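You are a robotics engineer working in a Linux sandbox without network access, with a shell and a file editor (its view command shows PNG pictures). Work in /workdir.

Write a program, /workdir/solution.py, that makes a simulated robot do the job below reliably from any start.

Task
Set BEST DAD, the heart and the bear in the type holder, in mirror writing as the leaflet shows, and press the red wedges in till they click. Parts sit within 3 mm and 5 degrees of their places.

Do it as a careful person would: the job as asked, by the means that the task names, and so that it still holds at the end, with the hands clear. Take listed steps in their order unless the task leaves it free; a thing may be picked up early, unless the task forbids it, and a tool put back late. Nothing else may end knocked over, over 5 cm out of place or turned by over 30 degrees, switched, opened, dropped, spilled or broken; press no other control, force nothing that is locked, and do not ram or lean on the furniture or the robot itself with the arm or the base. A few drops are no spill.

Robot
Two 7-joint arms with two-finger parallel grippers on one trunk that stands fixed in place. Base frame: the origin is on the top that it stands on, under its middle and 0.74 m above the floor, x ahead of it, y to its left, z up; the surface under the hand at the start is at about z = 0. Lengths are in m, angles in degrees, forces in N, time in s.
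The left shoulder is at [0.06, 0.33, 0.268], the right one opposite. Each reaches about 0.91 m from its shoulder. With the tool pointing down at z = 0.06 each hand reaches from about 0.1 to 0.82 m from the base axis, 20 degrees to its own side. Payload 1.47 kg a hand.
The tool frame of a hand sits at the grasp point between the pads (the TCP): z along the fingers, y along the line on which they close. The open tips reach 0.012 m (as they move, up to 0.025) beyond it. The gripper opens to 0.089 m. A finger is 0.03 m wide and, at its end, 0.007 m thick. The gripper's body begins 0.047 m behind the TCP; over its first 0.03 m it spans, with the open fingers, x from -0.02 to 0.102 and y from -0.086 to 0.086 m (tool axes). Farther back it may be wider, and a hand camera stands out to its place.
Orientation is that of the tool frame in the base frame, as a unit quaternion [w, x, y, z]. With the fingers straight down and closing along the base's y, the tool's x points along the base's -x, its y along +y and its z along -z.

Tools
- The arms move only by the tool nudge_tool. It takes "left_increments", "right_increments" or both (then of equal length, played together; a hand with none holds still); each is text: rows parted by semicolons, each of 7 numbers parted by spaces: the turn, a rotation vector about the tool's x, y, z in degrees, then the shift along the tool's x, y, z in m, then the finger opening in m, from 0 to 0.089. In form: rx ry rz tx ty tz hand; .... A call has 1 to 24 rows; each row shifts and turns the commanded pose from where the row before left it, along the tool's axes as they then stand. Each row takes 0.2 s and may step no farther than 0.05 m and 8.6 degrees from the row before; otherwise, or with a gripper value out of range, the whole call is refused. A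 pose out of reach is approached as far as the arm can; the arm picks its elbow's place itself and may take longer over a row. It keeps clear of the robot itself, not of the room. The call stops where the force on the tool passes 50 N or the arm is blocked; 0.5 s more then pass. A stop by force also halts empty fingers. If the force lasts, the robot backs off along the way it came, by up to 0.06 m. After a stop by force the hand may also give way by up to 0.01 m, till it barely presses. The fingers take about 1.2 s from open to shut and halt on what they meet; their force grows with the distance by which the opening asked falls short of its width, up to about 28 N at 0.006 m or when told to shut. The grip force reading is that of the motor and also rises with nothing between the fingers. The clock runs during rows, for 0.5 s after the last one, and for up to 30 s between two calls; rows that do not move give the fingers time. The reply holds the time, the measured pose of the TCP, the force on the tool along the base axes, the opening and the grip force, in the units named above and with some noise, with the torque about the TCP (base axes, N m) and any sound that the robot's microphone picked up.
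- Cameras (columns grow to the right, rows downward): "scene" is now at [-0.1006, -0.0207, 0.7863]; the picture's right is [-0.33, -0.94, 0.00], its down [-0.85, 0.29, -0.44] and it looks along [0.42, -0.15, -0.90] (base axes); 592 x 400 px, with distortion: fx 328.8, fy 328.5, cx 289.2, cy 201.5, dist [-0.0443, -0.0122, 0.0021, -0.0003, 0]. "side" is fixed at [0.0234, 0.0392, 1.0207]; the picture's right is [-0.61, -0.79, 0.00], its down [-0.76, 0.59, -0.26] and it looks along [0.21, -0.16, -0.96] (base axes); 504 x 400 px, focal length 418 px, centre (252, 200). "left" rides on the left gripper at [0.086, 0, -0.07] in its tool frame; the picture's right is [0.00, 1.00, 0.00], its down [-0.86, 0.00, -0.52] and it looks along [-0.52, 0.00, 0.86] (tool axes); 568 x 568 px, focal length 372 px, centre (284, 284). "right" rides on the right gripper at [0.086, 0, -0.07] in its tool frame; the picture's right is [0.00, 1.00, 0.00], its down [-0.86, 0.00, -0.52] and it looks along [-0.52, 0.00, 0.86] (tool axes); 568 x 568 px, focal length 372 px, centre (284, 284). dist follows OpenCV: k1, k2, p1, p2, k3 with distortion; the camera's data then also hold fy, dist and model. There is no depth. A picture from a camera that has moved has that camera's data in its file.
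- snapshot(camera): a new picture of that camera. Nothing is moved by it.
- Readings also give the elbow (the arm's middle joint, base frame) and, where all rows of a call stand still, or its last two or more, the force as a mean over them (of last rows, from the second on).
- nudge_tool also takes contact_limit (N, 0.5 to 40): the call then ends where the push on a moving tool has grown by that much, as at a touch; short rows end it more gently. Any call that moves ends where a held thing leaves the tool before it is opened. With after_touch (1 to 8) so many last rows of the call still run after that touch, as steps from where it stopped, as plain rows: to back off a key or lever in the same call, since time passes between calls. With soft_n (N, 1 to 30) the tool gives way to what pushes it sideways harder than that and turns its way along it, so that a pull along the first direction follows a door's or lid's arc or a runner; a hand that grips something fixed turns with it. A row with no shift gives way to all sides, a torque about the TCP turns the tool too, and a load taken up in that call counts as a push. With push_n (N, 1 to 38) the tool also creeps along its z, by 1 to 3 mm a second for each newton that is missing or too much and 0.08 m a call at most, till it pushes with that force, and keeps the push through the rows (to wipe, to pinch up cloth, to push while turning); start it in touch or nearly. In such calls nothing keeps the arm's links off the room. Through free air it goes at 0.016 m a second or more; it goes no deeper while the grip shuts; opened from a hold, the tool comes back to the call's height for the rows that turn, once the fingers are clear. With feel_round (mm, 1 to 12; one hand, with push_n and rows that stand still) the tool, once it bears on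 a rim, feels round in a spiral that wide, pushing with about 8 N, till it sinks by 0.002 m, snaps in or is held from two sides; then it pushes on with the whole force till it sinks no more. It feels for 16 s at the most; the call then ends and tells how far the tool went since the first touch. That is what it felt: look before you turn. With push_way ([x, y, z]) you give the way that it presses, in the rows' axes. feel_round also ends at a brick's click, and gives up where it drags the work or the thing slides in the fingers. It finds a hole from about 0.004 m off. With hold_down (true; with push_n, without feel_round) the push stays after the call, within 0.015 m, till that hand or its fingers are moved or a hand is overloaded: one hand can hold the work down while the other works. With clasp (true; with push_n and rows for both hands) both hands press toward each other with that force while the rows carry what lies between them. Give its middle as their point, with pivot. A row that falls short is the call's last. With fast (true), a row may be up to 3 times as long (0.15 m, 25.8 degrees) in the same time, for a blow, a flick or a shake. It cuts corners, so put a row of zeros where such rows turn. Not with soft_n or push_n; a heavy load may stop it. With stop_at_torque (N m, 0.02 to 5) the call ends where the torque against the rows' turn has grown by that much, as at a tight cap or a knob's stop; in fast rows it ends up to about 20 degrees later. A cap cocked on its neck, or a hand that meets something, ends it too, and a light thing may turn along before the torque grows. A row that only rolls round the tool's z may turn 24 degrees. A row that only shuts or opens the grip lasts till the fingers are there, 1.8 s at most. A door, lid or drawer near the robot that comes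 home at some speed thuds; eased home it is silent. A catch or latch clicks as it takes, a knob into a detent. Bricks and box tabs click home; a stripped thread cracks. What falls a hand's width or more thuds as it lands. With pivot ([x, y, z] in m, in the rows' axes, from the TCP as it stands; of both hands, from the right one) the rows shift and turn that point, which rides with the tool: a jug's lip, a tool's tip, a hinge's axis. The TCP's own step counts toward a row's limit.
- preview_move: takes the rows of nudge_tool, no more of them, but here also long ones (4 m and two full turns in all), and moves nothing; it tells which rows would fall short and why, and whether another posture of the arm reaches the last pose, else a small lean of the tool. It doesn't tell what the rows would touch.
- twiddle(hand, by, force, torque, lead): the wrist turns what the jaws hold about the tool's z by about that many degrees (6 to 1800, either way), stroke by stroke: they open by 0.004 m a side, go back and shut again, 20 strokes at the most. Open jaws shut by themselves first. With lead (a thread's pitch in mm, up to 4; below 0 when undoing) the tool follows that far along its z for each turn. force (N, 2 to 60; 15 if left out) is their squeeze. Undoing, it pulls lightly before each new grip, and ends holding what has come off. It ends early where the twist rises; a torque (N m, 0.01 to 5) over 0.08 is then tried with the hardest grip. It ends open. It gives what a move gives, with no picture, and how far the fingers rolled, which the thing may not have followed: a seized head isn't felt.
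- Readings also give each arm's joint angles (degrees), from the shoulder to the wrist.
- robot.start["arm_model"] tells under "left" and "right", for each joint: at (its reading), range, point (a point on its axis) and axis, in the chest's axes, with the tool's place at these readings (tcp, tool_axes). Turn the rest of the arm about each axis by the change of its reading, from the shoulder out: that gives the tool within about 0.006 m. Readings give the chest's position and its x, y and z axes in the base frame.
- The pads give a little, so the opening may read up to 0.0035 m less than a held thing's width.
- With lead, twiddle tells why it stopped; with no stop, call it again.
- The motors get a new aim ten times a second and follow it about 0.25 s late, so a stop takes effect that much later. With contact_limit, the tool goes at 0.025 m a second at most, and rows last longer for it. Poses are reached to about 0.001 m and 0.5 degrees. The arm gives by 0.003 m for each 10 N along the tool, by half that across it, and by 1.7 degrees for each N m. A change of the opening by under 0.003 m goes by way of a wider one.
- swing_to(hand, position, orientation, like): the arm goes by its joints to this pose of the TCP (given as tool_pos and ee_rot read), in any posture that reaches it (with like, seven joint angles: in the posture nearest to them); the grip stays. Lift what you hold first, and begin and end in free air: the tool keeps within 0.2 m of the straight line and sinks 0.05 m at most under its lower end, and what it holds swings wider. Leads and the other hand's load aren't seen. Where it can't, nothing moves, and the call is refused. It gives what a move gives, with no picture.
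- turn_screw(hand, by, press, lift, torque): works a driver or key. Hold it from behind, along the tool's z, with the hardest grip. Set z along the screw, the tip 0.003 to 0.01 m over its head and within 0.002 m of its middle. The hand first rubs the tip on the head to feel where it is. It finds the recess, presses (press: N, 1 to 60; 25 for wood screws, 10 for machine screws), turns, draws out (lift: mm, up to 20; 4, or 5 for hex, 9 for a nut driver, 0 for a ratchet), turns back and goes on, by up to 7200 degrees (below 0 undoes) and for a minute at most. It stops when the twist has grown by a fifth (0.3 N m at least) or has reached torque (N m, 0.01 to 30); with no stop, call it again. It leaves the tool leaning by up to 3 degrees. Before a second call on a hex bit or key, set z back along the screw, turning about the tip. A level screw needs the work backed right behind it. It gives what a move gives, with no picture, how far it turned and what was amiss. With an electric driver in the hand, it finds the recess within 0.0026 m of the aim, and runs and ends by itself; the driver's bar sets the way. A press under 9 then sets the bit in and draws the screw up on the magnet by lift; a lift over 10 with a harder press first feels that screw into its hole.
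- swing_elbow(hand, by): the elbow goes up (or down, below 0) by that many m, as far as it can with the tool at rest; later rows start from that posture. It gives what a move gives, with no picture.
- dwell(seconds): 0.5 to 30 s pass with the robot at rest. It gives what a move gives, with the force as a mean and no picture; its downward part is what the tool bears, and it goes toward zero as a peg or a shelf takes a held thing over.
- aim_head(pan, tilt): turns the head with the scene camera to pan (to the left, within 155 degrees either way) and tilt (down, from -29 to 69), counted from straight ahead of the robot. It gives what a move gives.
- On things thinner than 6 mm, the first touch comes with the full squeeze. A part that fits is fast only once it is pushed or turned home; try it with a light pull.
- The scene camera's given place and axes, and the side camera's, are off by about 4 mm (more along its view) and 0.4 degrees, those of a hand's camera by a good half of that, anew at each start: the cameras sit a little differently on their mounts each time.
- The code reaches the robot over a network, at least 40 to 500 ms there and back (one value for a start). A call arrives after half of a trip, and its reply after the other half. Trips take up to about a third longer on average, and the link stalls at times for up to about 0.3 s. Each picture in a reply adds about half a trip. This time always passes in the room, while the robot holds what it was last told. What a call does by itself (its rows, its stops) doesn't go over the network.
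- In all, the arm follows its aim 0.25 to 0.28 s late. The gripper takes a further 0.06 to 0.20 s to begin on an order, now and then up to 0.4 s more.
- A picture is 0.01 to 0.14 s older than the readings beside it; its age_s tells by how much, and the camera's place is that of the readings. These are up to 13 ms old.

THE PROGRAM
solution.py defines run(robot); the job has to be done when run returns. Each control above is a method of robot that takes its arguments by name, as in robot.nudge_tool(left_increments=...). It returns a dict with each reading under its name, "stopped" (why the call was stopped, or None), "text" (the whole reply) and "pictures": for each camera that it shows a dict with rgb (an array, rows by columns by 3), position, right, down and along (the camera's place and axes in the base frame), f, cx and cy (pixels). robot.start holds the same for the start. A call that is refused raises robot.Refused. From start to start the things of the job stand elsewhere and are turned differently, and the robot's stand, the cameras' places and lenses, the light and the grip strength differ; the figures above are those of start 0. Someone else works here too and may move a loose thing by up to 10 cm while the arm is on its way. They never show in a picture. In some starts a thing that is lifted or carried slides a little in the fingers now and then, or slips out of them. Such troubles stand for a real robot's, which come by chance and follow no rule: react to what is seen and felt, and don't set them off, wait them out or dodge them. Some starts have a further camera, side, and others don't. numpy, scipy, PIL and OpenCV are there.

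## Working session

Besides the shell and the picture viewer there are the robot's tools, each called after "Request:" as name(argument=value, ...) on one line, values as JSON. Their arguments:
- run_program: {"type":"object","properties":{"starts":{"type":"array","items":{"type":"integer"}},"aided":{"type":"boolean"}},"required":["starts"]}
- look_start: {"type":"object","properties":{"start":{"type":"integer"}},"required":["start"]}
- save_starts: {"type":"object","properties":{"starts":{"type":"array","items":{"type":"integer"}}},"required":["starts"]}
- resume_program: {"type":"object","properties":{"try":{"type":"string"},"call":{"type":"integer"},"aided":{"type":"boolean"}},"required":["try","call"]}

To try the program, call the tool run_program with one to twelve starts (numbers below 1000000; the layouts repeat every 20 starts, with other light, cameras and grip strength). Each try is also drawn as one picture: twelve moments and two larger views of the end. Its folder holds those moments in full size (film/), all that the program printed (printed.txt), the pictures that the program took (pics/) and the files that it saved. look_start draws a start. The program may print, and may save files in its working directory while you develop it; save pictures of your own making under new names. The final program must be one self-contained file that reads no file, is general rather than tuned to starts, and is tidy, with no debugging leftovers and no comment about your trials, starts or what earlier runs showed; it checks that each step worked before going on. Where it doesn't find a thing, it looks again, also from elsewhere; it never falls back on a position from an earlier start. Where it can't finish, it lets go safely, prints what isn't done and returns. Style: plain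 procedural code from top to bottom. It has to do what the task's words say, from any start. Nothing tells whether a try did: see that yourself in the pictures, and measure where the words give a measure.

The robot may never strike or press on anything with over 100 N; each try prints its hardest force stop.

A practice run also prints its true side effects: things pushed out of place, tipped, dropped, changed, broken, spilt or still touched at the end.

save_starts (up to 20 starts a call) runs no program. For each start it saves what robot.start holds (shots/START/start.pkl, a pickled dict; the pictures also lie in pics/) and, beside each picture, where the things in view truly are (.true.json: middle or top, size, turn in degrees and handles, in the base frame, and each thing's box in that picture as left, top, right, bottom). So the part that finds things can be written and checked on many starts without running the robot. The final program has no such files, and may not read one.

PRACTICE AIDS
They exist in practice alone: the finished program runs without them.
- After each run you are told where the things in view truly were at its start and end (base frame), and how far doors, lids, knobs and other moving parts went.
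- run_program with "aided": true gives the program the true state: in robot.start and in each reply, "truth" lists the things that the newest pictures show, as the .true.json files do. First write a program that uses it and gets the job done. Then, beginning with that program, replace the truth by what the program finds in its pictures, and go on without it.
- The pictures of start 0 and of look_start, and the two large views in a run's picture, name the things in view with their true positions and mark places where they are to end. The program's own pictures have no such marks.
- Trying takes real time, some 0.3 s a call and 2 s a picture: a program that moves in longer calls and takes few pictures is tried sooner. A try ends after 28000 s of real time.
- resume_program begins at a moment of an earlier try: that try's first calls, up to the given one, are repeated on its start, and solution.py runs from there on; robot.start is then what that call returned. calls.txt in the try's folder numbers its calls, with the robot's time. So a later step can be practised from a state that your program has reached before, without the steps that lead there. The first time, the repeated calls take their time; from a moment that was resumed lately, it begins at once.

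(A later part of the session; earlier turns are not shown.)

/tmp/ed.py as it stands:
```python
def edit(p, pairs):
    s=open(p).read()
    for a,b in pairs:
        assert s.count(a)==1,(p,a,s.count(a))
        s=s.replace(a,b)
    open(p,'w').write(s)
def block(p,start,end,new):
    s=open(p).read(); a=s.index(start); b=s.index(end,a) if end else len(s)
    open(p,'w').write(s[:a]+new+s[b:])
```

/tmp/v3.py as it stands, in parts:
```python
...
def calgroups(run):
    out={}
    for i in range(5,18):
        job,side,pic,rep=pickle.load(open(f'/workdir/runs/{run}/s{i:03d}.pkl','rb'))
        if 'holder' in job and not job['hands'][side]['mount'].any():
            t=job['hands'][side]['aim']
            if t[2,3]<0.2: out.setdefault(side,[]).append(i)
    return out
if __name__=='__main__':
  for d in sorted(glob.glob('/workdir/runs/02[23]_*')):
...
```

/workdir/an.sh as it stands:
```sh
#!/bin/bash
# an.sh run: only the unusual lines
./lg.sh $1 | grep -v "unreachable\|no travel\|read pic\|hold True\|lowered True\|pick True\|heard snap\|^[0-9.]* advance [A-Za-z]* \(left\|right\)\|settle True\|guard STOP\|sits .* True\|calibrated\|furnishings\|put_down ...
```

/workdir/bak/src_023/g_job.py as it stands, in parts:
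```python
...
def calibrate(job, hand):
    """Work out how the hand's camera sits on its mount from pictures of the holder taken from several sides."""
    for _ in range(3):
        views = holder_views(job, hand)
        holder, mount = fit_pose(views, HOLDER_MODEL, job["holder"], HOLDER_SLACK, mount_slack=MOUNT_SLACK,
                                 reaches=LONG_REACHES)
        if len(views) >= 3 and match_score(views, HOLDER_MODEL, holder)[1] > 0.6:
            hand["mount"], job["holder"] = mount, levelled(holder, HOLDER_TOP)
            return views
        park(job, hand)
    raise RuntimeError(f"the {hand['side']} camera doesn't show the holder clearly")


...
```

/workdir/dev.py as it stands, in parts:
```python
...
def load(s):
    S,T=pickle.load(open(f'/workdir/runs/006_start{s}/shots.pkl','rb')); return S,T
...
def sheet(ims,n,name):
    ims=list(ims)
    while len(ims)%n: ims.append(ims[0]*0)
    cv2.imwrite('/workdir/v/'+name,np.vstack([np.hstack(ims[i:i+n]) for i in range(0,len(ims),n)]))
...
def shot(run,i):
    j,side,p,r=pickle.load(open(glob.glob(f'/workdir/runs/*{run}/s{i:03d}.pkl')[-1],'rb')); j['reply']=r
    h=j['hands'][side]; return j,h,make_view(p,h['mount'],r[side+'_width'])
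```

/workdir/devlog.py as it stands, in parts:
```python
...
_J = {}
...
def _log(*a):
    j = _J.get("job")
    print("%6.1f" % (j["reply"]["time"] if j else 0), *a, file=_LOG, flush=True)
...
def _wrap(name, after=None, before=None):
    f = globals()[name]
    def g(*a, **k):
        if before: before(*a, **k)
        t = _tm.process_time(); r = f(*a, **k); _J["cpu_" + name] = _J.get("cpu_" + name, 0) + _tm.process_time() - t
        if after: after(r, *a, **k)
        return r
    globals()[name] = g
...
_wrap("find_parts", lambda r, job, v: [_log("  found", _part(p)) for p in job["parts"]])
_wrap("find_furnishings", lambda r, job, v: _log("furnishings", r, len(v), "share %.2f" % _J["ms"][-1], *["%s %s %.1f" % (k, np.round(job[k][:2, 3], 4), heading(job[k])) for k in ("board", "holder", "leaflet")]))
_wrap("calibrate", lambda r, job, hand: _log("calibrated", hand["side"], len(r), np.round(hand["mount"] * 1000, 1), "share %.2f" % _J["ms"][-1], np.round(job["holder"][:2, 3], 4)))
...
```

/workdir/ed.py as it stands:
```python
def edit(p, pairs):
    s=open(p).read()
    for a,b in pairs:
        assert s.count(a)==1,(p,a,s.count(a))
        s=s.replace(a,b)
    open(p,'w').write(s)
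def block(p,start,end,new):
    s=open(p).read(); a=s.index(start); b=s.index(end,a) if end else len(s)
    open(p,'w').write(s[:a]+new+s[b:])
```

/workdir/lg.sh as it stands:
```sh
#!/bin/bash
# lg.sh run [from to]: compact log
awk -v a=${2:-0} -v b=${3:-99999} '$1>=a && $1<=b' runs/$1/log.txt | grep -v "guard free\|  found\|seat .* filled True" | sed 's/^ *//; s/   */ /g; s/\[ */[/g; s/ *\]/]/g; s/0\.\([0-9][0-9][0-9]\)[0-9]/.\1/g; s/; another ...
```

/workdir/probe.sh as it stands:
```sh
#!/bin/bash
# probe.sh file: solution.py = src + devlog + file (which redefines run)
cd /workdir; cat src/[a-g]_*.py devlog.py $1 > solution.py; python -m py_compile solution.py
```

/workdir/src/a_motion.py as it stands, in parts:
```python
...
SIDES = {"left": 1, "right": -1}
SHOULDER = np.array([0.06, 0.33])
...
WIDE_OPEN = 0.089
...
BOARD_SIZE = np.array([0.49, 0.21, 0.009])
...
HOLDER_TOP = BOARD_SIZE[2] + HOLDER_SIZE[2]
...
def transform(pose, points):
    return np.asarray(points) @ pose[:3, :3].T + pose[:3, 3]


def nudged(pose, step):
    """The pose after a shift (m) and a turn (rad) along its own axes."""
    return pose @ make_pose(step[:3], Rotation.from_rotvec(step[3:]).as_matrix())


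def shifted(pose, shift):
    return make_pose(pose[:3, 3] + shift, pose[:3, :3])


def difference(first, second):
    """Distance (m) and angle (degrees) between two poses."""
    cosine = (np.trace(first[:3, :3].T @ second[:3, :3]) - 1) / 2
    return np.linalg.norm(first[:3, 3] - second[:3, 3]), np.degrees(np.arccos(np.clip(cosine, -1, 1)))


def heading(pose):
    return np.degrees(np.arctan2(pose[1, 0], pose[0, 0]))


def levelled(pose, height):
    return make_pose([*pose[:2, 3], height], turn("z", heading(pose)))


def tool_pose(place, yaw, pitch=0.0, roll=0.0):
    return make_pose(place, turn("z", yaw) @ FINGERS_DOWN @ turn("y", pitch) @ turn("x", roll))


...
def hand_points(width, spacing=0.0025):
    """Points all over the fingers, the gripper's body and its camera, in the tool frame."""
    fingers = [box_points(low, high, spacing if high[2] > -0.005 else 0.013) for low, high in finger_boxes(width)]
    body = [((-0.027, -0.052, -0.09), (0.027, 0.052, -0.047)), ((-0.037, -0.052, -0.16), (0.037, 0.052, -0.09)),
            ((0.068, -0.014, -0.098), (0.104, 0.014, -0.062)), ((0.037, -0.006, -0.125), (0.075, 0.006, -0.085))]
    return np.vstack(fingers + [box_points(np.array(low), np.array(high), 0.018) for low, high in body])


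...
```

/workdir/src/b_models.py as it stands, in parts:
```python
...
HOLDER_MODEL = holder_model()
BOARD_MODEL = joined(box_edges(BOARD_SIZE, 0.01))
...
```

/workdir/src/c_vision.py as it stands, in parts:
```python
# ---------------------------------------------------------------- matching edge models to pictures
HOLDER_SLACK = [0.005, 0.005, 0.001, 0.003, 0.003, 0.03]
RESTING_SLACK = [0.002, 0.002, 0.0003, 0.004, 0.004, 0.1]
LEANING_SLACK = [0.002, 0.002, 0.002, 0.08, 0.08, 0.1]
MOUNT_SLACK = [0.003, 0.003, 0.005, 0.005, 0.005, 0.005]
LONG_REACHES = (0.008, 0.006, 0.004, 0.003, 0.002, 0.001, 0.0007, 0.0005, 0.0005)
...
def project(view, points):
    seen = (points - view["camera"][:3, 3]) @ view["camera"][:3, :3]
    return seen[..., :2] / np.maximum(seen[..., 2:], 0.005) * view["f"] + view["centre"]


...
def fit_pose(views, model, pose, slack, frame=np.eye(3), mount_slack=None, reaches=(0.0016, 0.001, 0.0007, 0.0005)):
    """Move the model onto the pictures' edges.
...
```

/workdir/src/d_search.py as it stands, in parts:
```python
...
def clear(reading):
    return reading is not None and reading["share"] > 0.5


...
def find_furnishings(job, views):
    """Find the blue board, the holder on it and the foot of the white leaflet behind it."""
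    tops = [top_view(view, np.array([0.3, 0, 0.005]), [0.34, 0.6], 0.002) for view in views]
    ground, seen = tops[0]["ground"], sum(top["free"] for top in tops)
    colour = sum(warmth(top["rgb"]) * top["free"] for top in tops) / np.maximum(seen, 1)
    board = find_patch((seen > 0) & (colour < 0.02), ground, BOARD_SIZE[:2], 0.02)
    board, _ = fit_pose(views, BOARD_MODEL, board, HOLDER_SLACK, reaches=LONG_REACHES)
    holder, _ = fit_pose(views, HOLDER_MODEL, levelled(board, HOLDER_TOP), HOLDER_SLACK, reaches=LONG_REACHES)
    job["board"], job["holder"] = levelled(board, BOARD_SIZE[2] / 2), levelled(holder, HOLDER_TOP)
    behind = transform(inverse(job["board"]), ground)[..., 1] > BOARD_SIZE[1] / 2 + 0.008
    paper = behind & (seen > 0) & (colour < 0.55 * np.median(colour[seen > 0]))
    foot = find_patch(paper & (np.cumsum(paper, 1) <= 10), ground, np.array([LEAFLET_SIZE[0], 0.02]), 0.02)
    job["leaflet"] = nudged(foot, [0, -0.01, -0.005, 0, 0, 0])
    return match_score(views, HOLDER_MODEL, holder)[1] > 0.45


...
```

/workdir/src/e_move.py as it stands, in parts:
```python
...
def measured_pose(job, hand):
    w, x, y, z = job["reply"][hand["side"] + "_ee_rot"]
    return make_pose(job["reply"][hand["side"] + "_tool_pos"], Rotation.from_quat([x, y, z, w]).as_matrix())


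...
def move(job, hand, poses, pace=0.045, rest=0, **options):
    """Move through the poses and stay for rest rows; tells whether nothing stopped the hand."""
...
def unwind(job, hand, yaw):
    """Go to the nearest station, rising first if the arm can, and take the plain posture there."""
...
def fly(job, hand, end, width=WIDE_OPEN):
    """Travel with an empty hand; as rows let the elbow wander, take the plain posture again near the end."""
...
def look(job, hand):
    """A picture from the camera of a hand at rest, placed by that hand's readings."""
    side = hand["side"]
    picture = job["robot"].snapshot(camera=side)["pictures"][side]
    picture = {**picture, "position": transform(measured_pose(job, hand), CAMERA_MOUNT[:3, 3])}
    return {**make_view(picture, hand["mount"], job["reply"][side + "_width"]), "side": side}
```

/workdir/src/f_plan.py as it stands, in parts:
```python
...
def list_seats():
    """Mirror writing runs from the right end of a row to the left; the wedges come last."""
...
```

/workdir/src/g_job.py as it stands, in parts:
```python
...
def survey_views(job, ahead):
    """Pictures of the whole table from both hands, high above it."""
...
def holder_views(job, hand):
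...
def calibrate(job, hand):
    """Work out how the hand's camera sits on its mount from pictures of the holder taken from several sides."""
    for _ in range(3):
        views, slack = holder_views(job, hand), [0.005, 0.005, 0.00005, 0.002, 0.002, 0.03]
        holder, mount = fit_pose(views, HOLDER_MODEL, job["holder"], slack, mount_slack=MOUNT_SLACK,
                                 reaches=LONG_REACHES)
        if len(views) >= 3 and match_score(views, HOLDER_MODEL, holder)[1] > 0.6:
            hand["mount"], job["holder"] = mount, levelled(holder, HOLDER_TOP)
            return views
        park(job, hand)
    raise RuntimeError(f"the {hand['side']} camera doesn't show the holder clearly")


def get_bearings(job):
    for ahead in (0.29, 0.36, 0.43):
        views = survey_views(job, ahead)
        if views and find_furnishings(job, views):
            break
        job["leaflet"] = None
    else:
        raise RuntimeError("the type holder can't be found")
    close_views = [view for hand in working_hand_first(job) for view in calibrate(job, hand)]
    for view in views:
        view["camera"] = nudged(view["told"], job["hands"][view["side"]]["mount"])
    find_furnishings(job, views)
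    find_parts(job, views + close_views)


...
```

View /workdir/runs/025_start85/film.png

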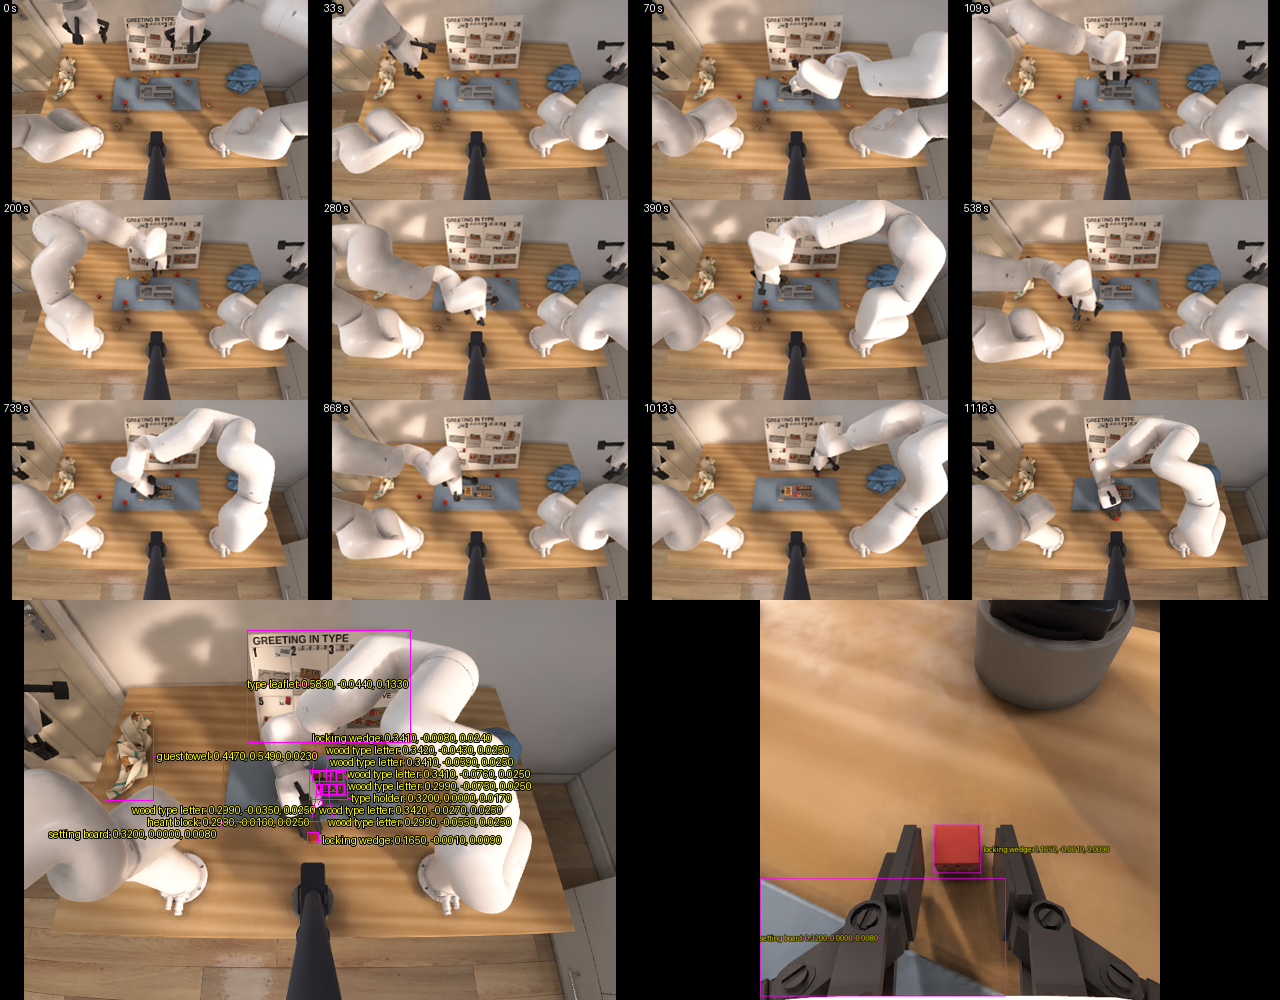

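```bash
cd /workdir && for s in 83 88 89 122 81 86; do echo "== $s"; ./an.sh 024_start$s | grep -v "  found\|end calls\|^[0-9.]* ! nudge_tool.*held thing\|# empty_hand\|# look_again\|filled False" | cut -c1-130 | head -44; done; cat > /tmp/p6.py <<'E'
def run(robot):
    job = {"robot": robot, "reply": robot.start, "clicks": 0, "surveys": 0, "reviewed": False, "leaflet": None,
           "parts": [], "seats": list_seats(), "hands": {}}
    _J["job"] = job
    for side, sign in SIDES.items():
        hand = {"side": side, "shoulder": SHOULDER * [1, sign], "mount": np.zeros(6), "width": WIDE_OPEN, "load": None, "parked": False}
        job["hands"][side] = {**hand, "aim": measured_pose(job, hand)}
    L, R = job["hands"]["left"], job["hands"]["right"]
    for hand in (L, R): unwind(job, hand, 90 * SIDES[hand["side"]])
    print(fly(job, R, tool_pose([0.30, -0.17, 0.09], -180), 0.034))
    print(fly(job, L, tool_pose([0.30, 0.17, 0.2], 90)))
    print(move(job, L, [tool_pose([0.30, 0.10, 0.16], 90, 55)], rest=3))
    out = []
    for yaw in (-180, -135, -90):
        move(job, R, [tool_pose([0.30, -0.17, 0.09], yaw)], rest=3)
        v = look(job, L); out.append((v, measured_pose(job, R)))
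    _pk.dump(out, open("hand.pkl", "wb"))
E
./probe.sh /tmp/p6.py
```

```text
== 83
618.6 pick False (.308 .381 .038 | -167 0 0) open 0.034 w .032 in hand [7. -0. 27.6]
618.6 advance -> False
642.9 review 4 BESTD....... [.320 .100]
1079.4 pick False (.274 -.075 .044 | -115 -0 0) open 0.064 w .062 in hand [0. 0. 24.6]
1079.4 advance -> False
1105.4 review 4 BESTDADh.... [.320 .100]
1228.8 review 4 BESTDADhb... [.320 .100]
1316.1 hold False pic 86 [-1.2 -0.2 -4.][0.3 10.6 0.] free [-1.2 -0.2 -4.][0.3 10.6 0.] holder [0. 0.] -90.03 sh [0.38 0.31 0.44]
1316.1 lowered False height 29.5
1332.2 advance -> False
1359.3 review 4 BESTDADhbw.. [.320 .100]
1487.6 !! stopped in row 13 (left hand): the held thing left the tool; the commanded pose is now the measured one
1487.6 lowered False height 33.5
1490.8 advance -> False
1505.2 review 4 BESTDADhbww. [.320 .100]
1544.1 clear_away right wedge +x0 (.308 .178 .033) yaw 139.9 sc 80 sh 0.63 lead 25
1609.4 clear -> False
1624.3 review 4 BESTDADhbww. [.320 .100]
== 88
251.2 put_down (.376 .385 .038 | -23 0 -0) None
252.8 put_down (.375 .386 .038 | -23 -0 -0) None
304.7 pick False (.392 .398 .032 | -144 -30 -0) open 0.030 w .028 in hand [-4.8 0. 27.5]
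304.7 advance -> False
336.4 review 4 ............ [.269 0.1]
1228.0 hold False pic 61 [0.2 -0.1 -1.6][0. 4.8 -0.1] free [0.2 -0.1 -1.6][0. 4.8 -0.1] holder [0. 0.] -89.90 sh [0.62 0.44 0.63]
1228.0 lowered False height 32.8
1244.7 advance -> False
1277.3 review 4 BESTDAD..... [.269 .100]
1415.5 hold False pic 76 [-0.2 -0.3 -5.6][-0.3 -0.5 -0.] free [-0.2 -0.3 -5.6][-0.3 -0.5 -0.] holder [0. 0.] -89.96 sh [0.52 0.14 
1415.5 lowered False height 28.2
1430.0 advance -> False
1454.1 review 4 BESTDADh.... [.269 .099]
1626.0 review 4 BESTDADhb... [.269 .099]
== 89
853.2 review 4 BESTDADhb... [.270 .099]
== 122
928.0 review 4 BESTDADhb... [.319 -.100]
== 81
653.0 review 4 BESTDADhb... [.319 0.]
== 86
724.9 review 4 BESTDADhb... [3.2e-01 2.0e-04]
```

Request:
resume_program(try="024_start85", call=1)

```text
start 85: the program ran to its end; ended at 36 s after 25 calls; force stops 0; side effects: none; picture: runs/026_start85/film.png
truly, at the start (base frame, m): wood type letter middle [0.458, -0.007, 0.011], turned 81.0 degrees; wood type letter middle [0.249, -0.089, 0.02], turned 28.0 degrees; wood type letter middle [0.217, 0.155, 0.02], turned 153.0 degrees; wood type letter middle [0.423, 0.178, 0.02], turned 139.0 degrees; wood type letter middle [0.157, 0.149, 0.011], turned -15.0 degrees; wood type letter middle [0.12, 0.2, 0.011], turned -124.0 degrees; wood type letter middle [0.386, -0.183, 0.02], turned -161.0 degrees; heart block middle [0.242, -0.287, 0.011], turned -124.0 degrees; bear block middle [0.405, 0.071, 0.02], turned -31.0 degrees; locking wedge middle [0.257, 0.17, 0.019], turned -21.0 degrees; locking wedge middle [0.445, -0.13, 0.009], turned -42.0 degrees; locking wedge middle [0.298, 0.326, 0.01], turned -128.0 degrees; type leaflet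 middle [0.583, -0.044, 0.133], turned -87.0 degrees; type holder middle [0.32, 0.0, 0.017], turned -90.0 degrees; setting board middle [0.32, 0.0, 0.008], turned -90.0 degrees; guest towel middle [0.447, 0.549, 0.023], its own corners [[0.572, 0.578, 0.001], [0.459, 0.59, 0.004], [0.301, 0.606, 0.003], [0.434, 0.506, 0.017]], 18% lying open
truly, at the end (base frame, m): wood type letter middle [0.458, -0.007, 0.011], turned 81.0 degrees; wood type letter middle [0.249, -0.089, 0.02], turned 28.0 degrees; wood type letter middle [0.217, 0.155, 0.02], turned 153.0 degrees; wood type letter middle [0.423, 0.178, 0.02], turned 139.0 degrees; wood type letter middle [0.157, 0.149, 0.011], turned -15.0 degrees; wood type letter middle [0.12, 0.2, 0.011], turned -124.0 degrees; wood type letter middle [0.386, -0.183, 0.02], turned -161.0 degrees; heart block middle [0.242, -0.287, 0.011], turned -124.0 degrees; bear block middle [0.405, 0.071, 0.02], turned -31.0 degrees; locking wedge middle [0.257, 0.17, 0.019], turned -21.0 degrees; locking wedge middle [0.445, -0.13, 0.009], turned -42.0 degrees; locking wedge middle [0.298, 0.326, 0.01], turned -128.0 degrees; type holder middle [0.32, 0.0, 0.017], turned -90.0 degrees; setting board middle [0.32, 0.0, 0.008], turned -90.0 degrees; type leaflet middle [0.583, -0.044, 0.133], turned -87.0 degrees; blue t-shirt middle [0.417, -0.529, 0.032], its own corners (two of the hem, then the upper outer ends) [[0.496, -0.525, 0.001], [0.424, -0.533, 0.001], [0.368, -0.431, 0.001], [0.472, -0.606, 0.001]], the middle of its top edge [0.333, -0.507, 0.005], 21% lying open
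True
True
True
```

```bash
cd /workdir && cat > /tmp/v11.py <<'E'
exec(open('/workdir/dev.py').read())
out=pickle.load(open('/workdir/runs/026_start85/hand.pkl','rb')); ims=[]
for v,T in (out[0],out[2]):
    im=cv2.resize(v['rgb'][...,::-1].copy(),None,fx=2,fy=2,interpolation=cv2.INTER_CUBIC)
    ax=0 if v is out[0][0] else 1
    for z in np.arange(-0.25,0.03,0.025):
        for x in np.arange(-0.1,0.101,0.02):
            p=np.zeros(3); p[2]=z; p[ax]=x
            q=project(v,transform(T,p))*2+.5; cv2.circle(im,tuple(np.round(q).astype(int)),2,(0,0,255) if abs(x)<1e-6 or abs(z+.1)<1e-6 else (0,200,0),-1)
    c=(project(v,transform(T,[0,0,-0.1]))*2).astype(int); y0=max(c[1]-380,0)
    ims.append(im[y0:y0+720,max(c[0]-300,0):max(c[0]-300,0)+600])
sheet(ims,2,'a.png')
E
python /tmp/v11.py
```

```text
(no output)
```

View /workdir/v/a.png

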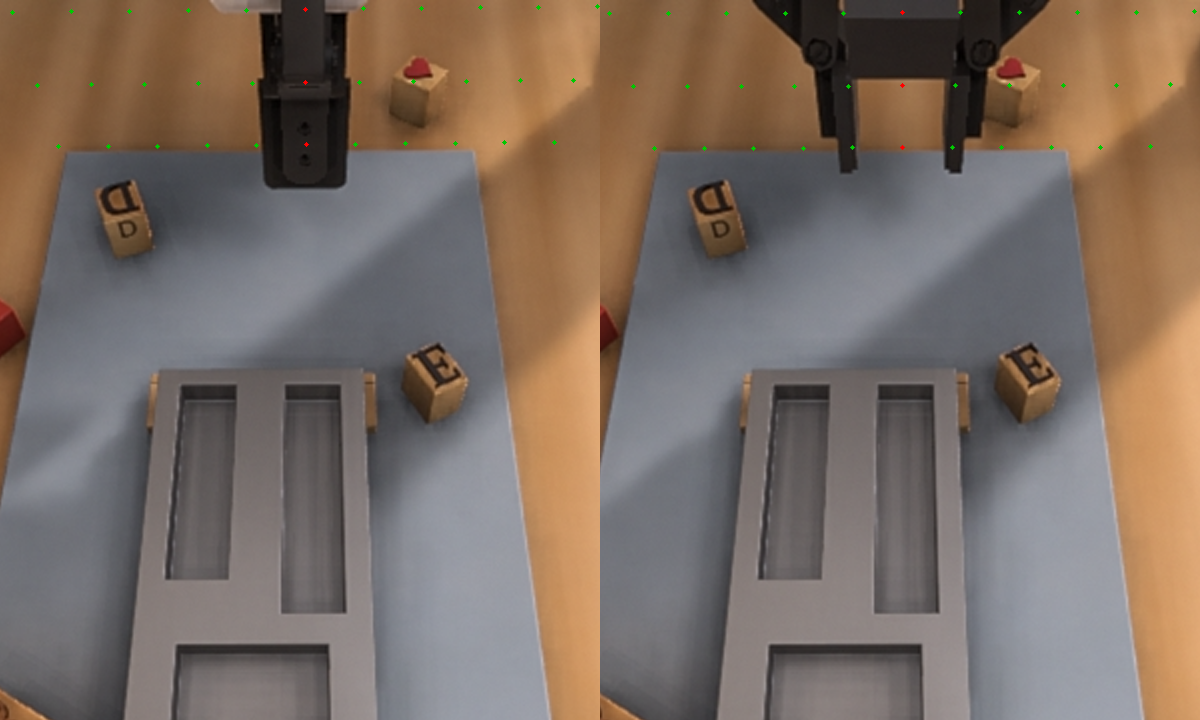

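```bash
cd /workdir && python - <<'E'
from ed import *
edit('/tmp/p6.py',[('tool_pose([0.30, 0.17, 0.2], 90)))','tool_pose([0.30, 0.17, 0.24], -90)))'),('tool_pose([0.30, 0.10, 0.16], 90, 55)','tool_pose([0.30, 0.10, 0.24], -90, -58)')])
E
./probe.sh /tmp/p6.py
```

```text
(no output)
```

Request:
resume_program(try="024_start85", call=1)

```text
start 85: the program ran to its end; ended at 45 s after 29 calls; force stops 0; side effects: none; picture: runs/027_start85/film.png
truly, at the start (base frame, m): wood type letter middle [0.458, -0.007, 0.011], turned 81.0 degrees; wood type letter middle [0.249, -0.089, 0.02], turned 28.0 degrees; wood type letter middle [0.217, 0.155, 0.02], turned 153.0 degrees; wood type letter middle [0.423, 0.178, 0.02], turned 139.0 degrees; wood type letter middle [0.157, 0.149, 0.011], turned -15.0 degrees; wood type letter middle [0.12, 0.2, 0.011], turned -124.0 degrees; wood type letter middle [0.386, -0.183, 0.02], turned -161.0 degrees; heart block middle [0.242, -0.287, 0.011], turned -124.0 degrees; bear block middle [0.405, 0.071, 0.02], turned -31.0 degrees; locking wedge middle [0.257, 0.17, 0.019], turned -21.0 degrees; locking wedge middle [0.445, -0.13, 0.009], turned -42.0 degrees; locking wedge middle [0.298, 0.326, 0.01], turned -128.0 degrees; type leaflet middle [0.583, -0.044, 0.133], turned -87.0 degrees; type holder middle [0.32, 0.0, 0.017], turned -90.0 degrees; setting board middle [0.32, 0.0, 0.008], turned -90.0 degrees; guest towel middle [0.447, 0.549, 0.023], its own corners [[0.572, 0.578, 0.001], [0.459, 0.59, 0.004], [0.301, 0.606, 0.003], [0.434, 0.506, 0.017]], 18% lying open
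truly, at the end (base frame, m): wood type letter middle [0.458, -0.007, 0.011], turned 81.0 degrees; wood type letter middle [0.249, -0.089, 0.02], turned 28.0 degrees; wood type letter middle [0.217, 0.155, 0.02], turned 153.0 degrees; wood type letter middle [0.423, 0.178, 0.02], turned 139.0 degrees; wood type letter middle [0.157, 0.149, 0.011], turned -15.0 degrees; wood type letter middle [0.12, 0.2, 0.011], turned -124.0 degrees; wood type letter middle [0.386, -0.183, 0.02], turned -161.0 degrees; heart block middle [0.242, -0.287, 0.011], turned -124.0 degrees; bear block middle [0.405, 0.071, 0.02], turned -31.0 degrees; locking wedge middle [0.257, 0.17, 0.019], turned -21.0 degrees; locking wedge middle [0.445, -0.13, 0.009], turned -42.0 degrees; locking wedge middle [0.298, 0.326, 0.01], turned -128.0 degrees; type holder middle [0.32, 0.0, 0.017], turned -90.0 degrees; setting board middle [0.32, 0.0, 0.008], turned -90.0 degrees; type leaflet middle [0.583, -0.044, 0.133], turned -87.0 degrees; blue t-shirt middle [0.417, -0.529, 0.032], its own corners (two of the hem, then the upper outer ends) [[0.496, -0.525, 0.001], [0.424, -0.533, 0.001], [0.368, -0.431, 0.001], [0.472, -0.606, 0.001]], the middle of its top edge [0.333, -0.507, 0.005], 21% lying open
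True
True
True
```

```bash
cd /workdir && sed -i 's/026_start85/027_start85/' /tmp/v11.py && python /tmp/v11.py
```

```text
(no output)
```

View /workdir/v/a.png

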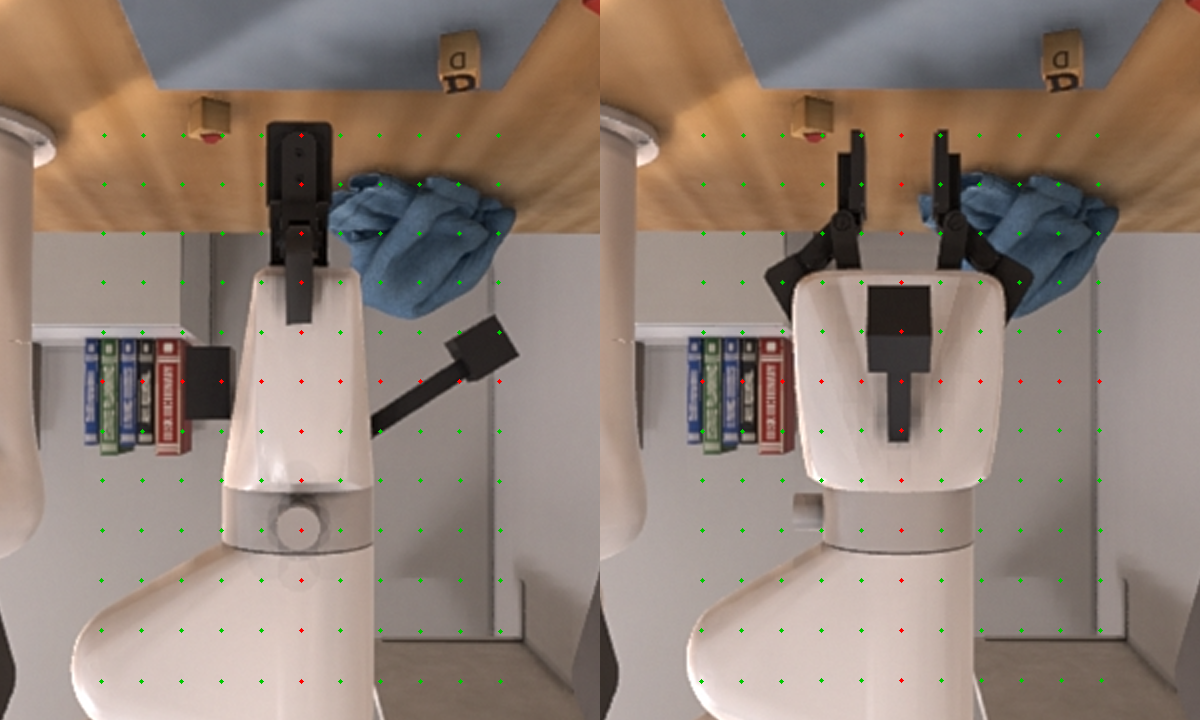

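```bash
cd /workdir && ./lg.sh 024_start88 195 306 | cut -c1-190; echo; ./lg.sh 024_start83 585 620 | cut -c1-150; ./lg.sh 024_start83 660 700 | grep advance | cut -c1-150;  ./lg.sh 024_start83 1050 1160 | grep -v found | cut -c1-150
```

```text
205.6 read pic 16 2 B -y0 (.399 .244 .011) yaw -82.9 sc 70 sh 0.62 lead 6
218.1 read pic 17 3 B -y0 (.399 .244 .011) yaw -83.4 sc 116 sh 0.65 lead 13
251.2 pick True (.399 .244 .038 | 7 -0 0) open 0.030 w .017 in hand [-0. 0. 27.3]
251.2 no travel left (.399 .244 .085 | 7 -0 0) (.376 .385 .038 | -23 0 -0)
251.2 put_down (.376 .385 .038 | -23 0 -0) None
251.2 # empty_hand
252.8 no travel left (.399 .244 .085 | 7 -0 0) (.375 .386 .038 | -23 -0 -0)
252.8 put_down (.375 .386 .038 | -23 -0 -0) None
264.1 guard STOP off [1.3 0.4 6.2] F [-0.2, -1.0, 0.8] w .017 
267.6 put_down (.375 .385 .038 | 37 -0 0) B -y0 (.377 .386 .011) yaw -53.4 sc 0 sh 0.00 lead 0
267.6 advance B left B -y0 (.377 .386 .011) yaw -53.4 sc 0 sh 0.00 lead 0
278.8 read pic 18 1 B +y0 (.377 .387 .011) yaw 125.6 sc 52 sh 0.54 lead 11
284.0 read pic 19 2 B +y0 (.377 .387 .011) yaw 125.9 sc 100 sh 0.54 lead 16
300.8 # empty_hand
304.7 pick False (.392 .398 .032 | -144 -30 -0) open 0.030 w .028 in hand [-4.8 0. 27.5]
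304.7 advance -> False
304.7 # look_again

585.2 settle True [0.9 0.1] -> 1.0 calls 3
588.1 guard STOP off [0.5 -0.6 3.5] F [-0.4, 0.1, 0.6] w .022 
588.1 lowered True height 0.5
596.0 advance A left A +z0 (.314 .384 .010) yaw 14.2 sc 111 sh 0.51 lead 66
605.3 read pic 38 1 A +z0 (.315 .383 .010) yaw 13.5 sc 64 sh 0.59 lead 29
615.4 # empty_hand
618.6 pick False (.308 .381 .038 | -167 0 0) open 0.034 w .032 in hand [7. -0. 27.6]
618.6 advance -> False
618.6 # look_again
681.9 advance A left A +x0 (.282 .375 .011) yaw -80.4 sc 62 sh 0.56 lead 0
1050.3 pick True (.117 -.057 .037 | 155 0 -0) open 0.052 w 0.04 in hand [0. -0. 26.4]
1057.8 guard STOP off [-0.3 -0.8 6.8] F [0.1, -0.8, 0.2] w 0.04 
1060.6 put_down (.273 -.074 .046 | 155 0 -0) bear +z0 (.273 -.075 .019) yaw 65.1 sc 0 sh 0.00 lead 0
1060.6 advance bear left bear +z0 (.273 -.075 .019) yaw 65.1 sc 0 sh 0.00 lead 0
1065.3 read pic 65 1 bear +z0 (.274 -.075 .019) yaw 65.4 sc 105 sh 0.65 lead 32
1076.1 # empty_hand
1079.4 pick False (.274 -.075 .044 | -115 -0 0) open 0.064 w .062 in hand [0. 0. 24.6]
1079.4 advance -> False
1079.4 # look_again
1105.4 review 4 BESTDADh.... [.320 .100]
1144.3 advance bear right bear +z0 (.274 -.073 .019) yaw 64.1 sc 215 sh 0.63 lead 88
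```

```bash
cd /workdir && python - <<'E'
from ed import *
edit('src/a_motion.py',[('''    """Points all over the fingers, the gripper's body and its camera, in the tool frame."""''','''    """Points all over the fingers, the gripper's body, its camera and the box opposite that, in the tool frame."""'''),
('''            ((0.068, -0.014, -0.098), (0.104, 0.014, -0.062)), ((0.037, -0.006, -0.125), (0.075, 0.006, -0.085))]
''','''            ((0.068, -0.014, -0.1), (0.11, 0.014, -0.062)), ((0.037, -0.006, -0.125), (0.075, 0.006, -0.085)),
            ((-0.06, -0.035, -0.121), (-0.037, 0.035, -0.081))]
''')])
edit('src/d_search.py',[('''    """Find the blue board, the holder on it and the foot of the white leaflet behind it."""''','''    """Find the blue board and the foot of the white leaflet behind it."""'''),
('''    board, _ = fit_pose(views, BOARD_MODEL, board, HOLDER_SLACK, reaches=LONG_REACHES)
    holder, _ = fit_pose(views, HOLDER_MODEL, levelled(board, HOLDER_TOP), HOLDER_SLACK, reaches=LONG_REACHES)
    job["board"], job["holder"] = levelled(board, BOARD_SIZE[2] / 2), levelled(holder, HOLDER_TOP)
''','''    board, _ = fit_pose(views, BOARD_MODEL, board, SURVEY_SLACK, reaches=LONG_REACHES)
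    job["board"] = levelled(board, BOARD_SIZE[2] / 2)
'''),
('''    return match_score(views, HOLDER_MODEL, holder)[1] > 0.45
''','''

def find_holder(job, views, guess, slack, mount_slack=None):
    """Fit the holder to one camera's views, from the guess or from round it; gives the mount's error, or None."""
    for shift in sorted(product((0, -0.007, 0.007), repeat=2), key=np.linalg.norm):
        start = shifted(levelled(guess, HOLDER_TOP), [*shift, 0])
        holder, mount = fit_pose(views, HOLDER_MODEL, start, slack, mount_slack=mount_slack, reaches=LONG_REACHES)
        if match_score(views, HOLDER_MODEL, holder)[1] > 0.62:
            job["holder"] = levelled(holder, HOLDER_TOP)
            return mount
    return None
''')])
edit('src/c_vision.py',[('''HOLDER_SLACK = [0.005, 0.005, 0.001, 0.003, 0.003, 0.03]
''','''
SURVEY_SLACK = [0.005, 0.005, 0.002, 0.003, 0.003, 0.03]
HOLDER_SLACK = [0.005, 0.005, 0.00005, 0.002, 0.002, 0.03]
''')])
edit('src/g_job.py',[('''        views, slack = holder_views(job, hand), [0.005, 0.005, 0.00005, 0.002, 0.002, 0.03]
        holder, mount = fit_pose(views, HOLDER_MODEL, job["holder"], slack, mount_slack=MOUNT_SLACK,
                                 reaches=LONG_REACHES)
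        if len(views) >= 3 and match_score(views, HOLDER_MODEL, holder)[1] > 0.6:
            hand["mount"], job["holder"] = mount, levelled(holder, HOLDER_TOP)
            return views
''','''        views = holder_views(job, hand)
        mount = find_holder(job, views, job["holder"], HOLDER_SLACK, MOUNT_SLACK) if len(views) >= 3 else None
        if mount is not None:
            hand["mount"] = mount
            return views
'''),
('''def get_bearings(job):
    for ahead in (0.29, 0.36, 0.43):
        views = survey_views(job, ahead)
        if views and find_furnishings(job, views):
            break
        job["leaflet"] = None
    else:
        raise RuntimeError("the type holder can't be found")
    close_views''','''def first_survey(job):
    """Find the holder on its board, each camera by itself as they don't agree yet; else look from farther out."""
    for ahead in (0.29, 0.36, 0.43):
        views = survey_views(job, ahead)
        if views:
            find_furnishings(job, views)
        for side in SIDES:
            own = [view for view in views if view["side"] == side]
            if own and find_holder(job, own, job["board"], SURVEY_SLACK) is not None:
                return views
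        job["leaflet"] = None
    raise RuntimeError("the type holder can't be found")


def get_bearings(job):
    views = first_survey(job)
    close_views''')])
edit('devlog.py',[('''_log("furnishings", r, len(v), "share %.2f" % _J["ms"][-1], *["%s %s %.1f" % (k, np.round(job[k][:2, 3], 4), heading(job[k])) for k in ("board", "holder", "leaflet")]))''',
'''_log("furnishings", len(v), *["%s %s %.1f" % (k, np.round(job[k][:2, 3], 4), heading(job[k])) for k in ("board", "leaflet")]))
_wrap("find_holder", lambda r, job, v, *a: _log("furnishings holder", r is not None, len(v), np.round(_J["ms"][-9:], 2)), lambda *a: _J.update(ms=[]))''')])
E
cat > /tmp/v12.py <<'E'
exec(open('/tmp/v3.py').read().split("if __name__")[0])
rng=np.random.default_rng(0); ms0=match_score; seen=[]
def match_score(*a):
    r=ms0(*a); seen.append(r[1]); return r
for d in sorted(glob.glob('/workdir/runs/02[1-4]_*')):
    run=os.path.basename(d); out=''
    S=[shot(run,i) for i in range(1,7)]; job=S[-1][0]; V=[{**s[2],'side':s[1]['side']} for s in S]
    truth=None
    for trial in range(3):
        E={k:rng.normal(size=6)*[.002,.002,.003,.004,.004,.004]*(trial>0) for k in SIDES}
        for v in V: v['camera']=nudged(v['told'],E[v['side']])
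        find_furnishings(job,V); seen.clear()
        ok=any(find_holder(job,[v for v in V if v['side']==k],job['board'],SURVEY_SLACK) is not None for k in SIDES)
        out+=' | %s%d %.2f'%('' if ok else 'FAIL',len(seen),seen[-1])
        if run=='024_start104': continue
        for side,g in sorted(calgroups(run).items(),key=lambda e:e[1]):
            C=[shot(run,i)[2] for i in g]
            for v in C: v['told']=v['camera']=nudged(v['told'],E[side])
            seen.clear(); m=find_holder(job,C,job['holder'],HOLDER_SLACK,MOUNT_SLACK)
            if truth is None: truth=job['holder']
            e=difference(truth,job['holder'])[0]*1000
            out+=' %s%s'%('FAIL' if m is None else '',np.round(seen,2)) + (' e%.1f'%e if e>.5 else '')
    print(run[9:],out.replace('0.','.'))
E
time python /tmp/v12.py
```

```text
61  | 1 .84 [.82] [.83] | 1 .84 [.82] [.83] | 1 .85 [.82] [.83]
63  | 1 .84 [.85] [.86] | 1 .77 [.85] [.86] | 1 .85 [.85] [.86]
65  | 1 .85 [.84] [.86] | 1 .83 [.84] [.86] | 1 .86 [.84] [.86]
66  | 1 .82 [.81] [.82] | 1 .78 [.81] [.82] | 1 .83 [.81] [.82]
67  | 1 .85 [.83] [.85] | 1 .82 [.83] [.85] | 1 .85 [.7] e.6 [.85]
68  | 1 .82 [.82] [.81] | 1 .81 [.82] [.81] | 1 .78 [.82] [.81]
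69  | 1 .85 [.83] [.85] | 1 .80 [.83] [.85] | 1 .84 [.83] [.85]
70  | 1 .78 [.83] [.84] | 1 .80 [.34 .44 .3  .83] [.84] | 1 .81 [.83] [.84]
71  | 1 .84 [.85] [.82] | 1 .83 [.85] [.82] | 1 .84 [.85] [.82]
72  | 1 .85 [.84] [.84] | 1 .85 [.84] [.84] | 1 .86 [.84] [.84]
73  | 1 .85 [.86] [.82] | 1 .83 [.86] [.82] | 1 .83 [.86] [.82]
75  | 1 .81 [.85] [.83] | 1 .71 [.85] [.83] | 1 .72 [.85] [.83]
76  | 1 .80 [.8] [.82] | 1 .81 [.8] [.82] | 1 .84 [.8] [.82]
77  | 1 .84 [.85] [.85] | 1 .86 [.85] [.85] | 1 .79 [.85] [.85]
78  | 1 .86 [.81] [.85] | 1 .85 [.81] [.85] | 1 .86 [.81] [.8]
79  | 1 .81 [.83] [.85] | 1 .83 [.83] [.85] | 1 .85 [.83] [.85]
102  | 1 .84 [.82] [.83] | 1 .84 [.82] [.83] | 1 .84 [.82] [.83]
107  | 1 .82 [.85] [.82] | 1 .79 [.85] [.82] | 1 .80 [.85] [.82]
116  | 1 .87 [.85] [.86] | 1 .79 [.85] [.86] | 1 .87 [.85] [.86]
80  | 1 .88 [.85] [.85] | 1 .88 [.63] e6.5 [.85] | 1 .88 [.85] [.85]
82  | 1 .83 [.82] [.82] | 1 .82 [.82] [.82] | 1 .83 [.82] [.82]
84  | 1 .85 [.86] [.84] | 1 .78 [.86] [.84] | 1 .86 [.61 .61 .86] [.84]
94  | 1 .88 [.85] [.86] | 1 .86 [.85] [.86] | 1 .84 [.85] [.86]
96  | 1 .83 [.79] [.82] | 1 .77 [.8] [.82] | 1 .82 [.79] [.82]
104  | 1 .81 | 1 .74 | 1 .82
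122  | 1 .86 [.83] [.85] | 1 .86 [.83] [.85] | 1 .86 [.83] [.85]
81  | 1 .82 [.84] [.82] | 1 .83 [.84] [.82] | 1 .83 [.84] [.82]
83  | 1 .82 [.87] [.84] | 1 .80 [.63] [.84] | 1 .82 [.86] [.84]
85  | 1 .86 [.8] [.84] | 1 .76 [.8] [.84] | 1 .86 [.8] [.84]
86  | 1 .82 [.85] [.81] | 1 .80 [.85] [.81] | 1 .82 [.85] [.81]
88  | 1 .77 [.79] [.82] | 1 .80 [.79] [.82] | 1 .81 [.79] [.82]
89  | 1 .82 [.85] [.83] | 1 .83 [.85] [.83] | 1 .76 [.85] [.83]
real	1m51.758s
user	1m57.634s
sys	0m6.373s
```

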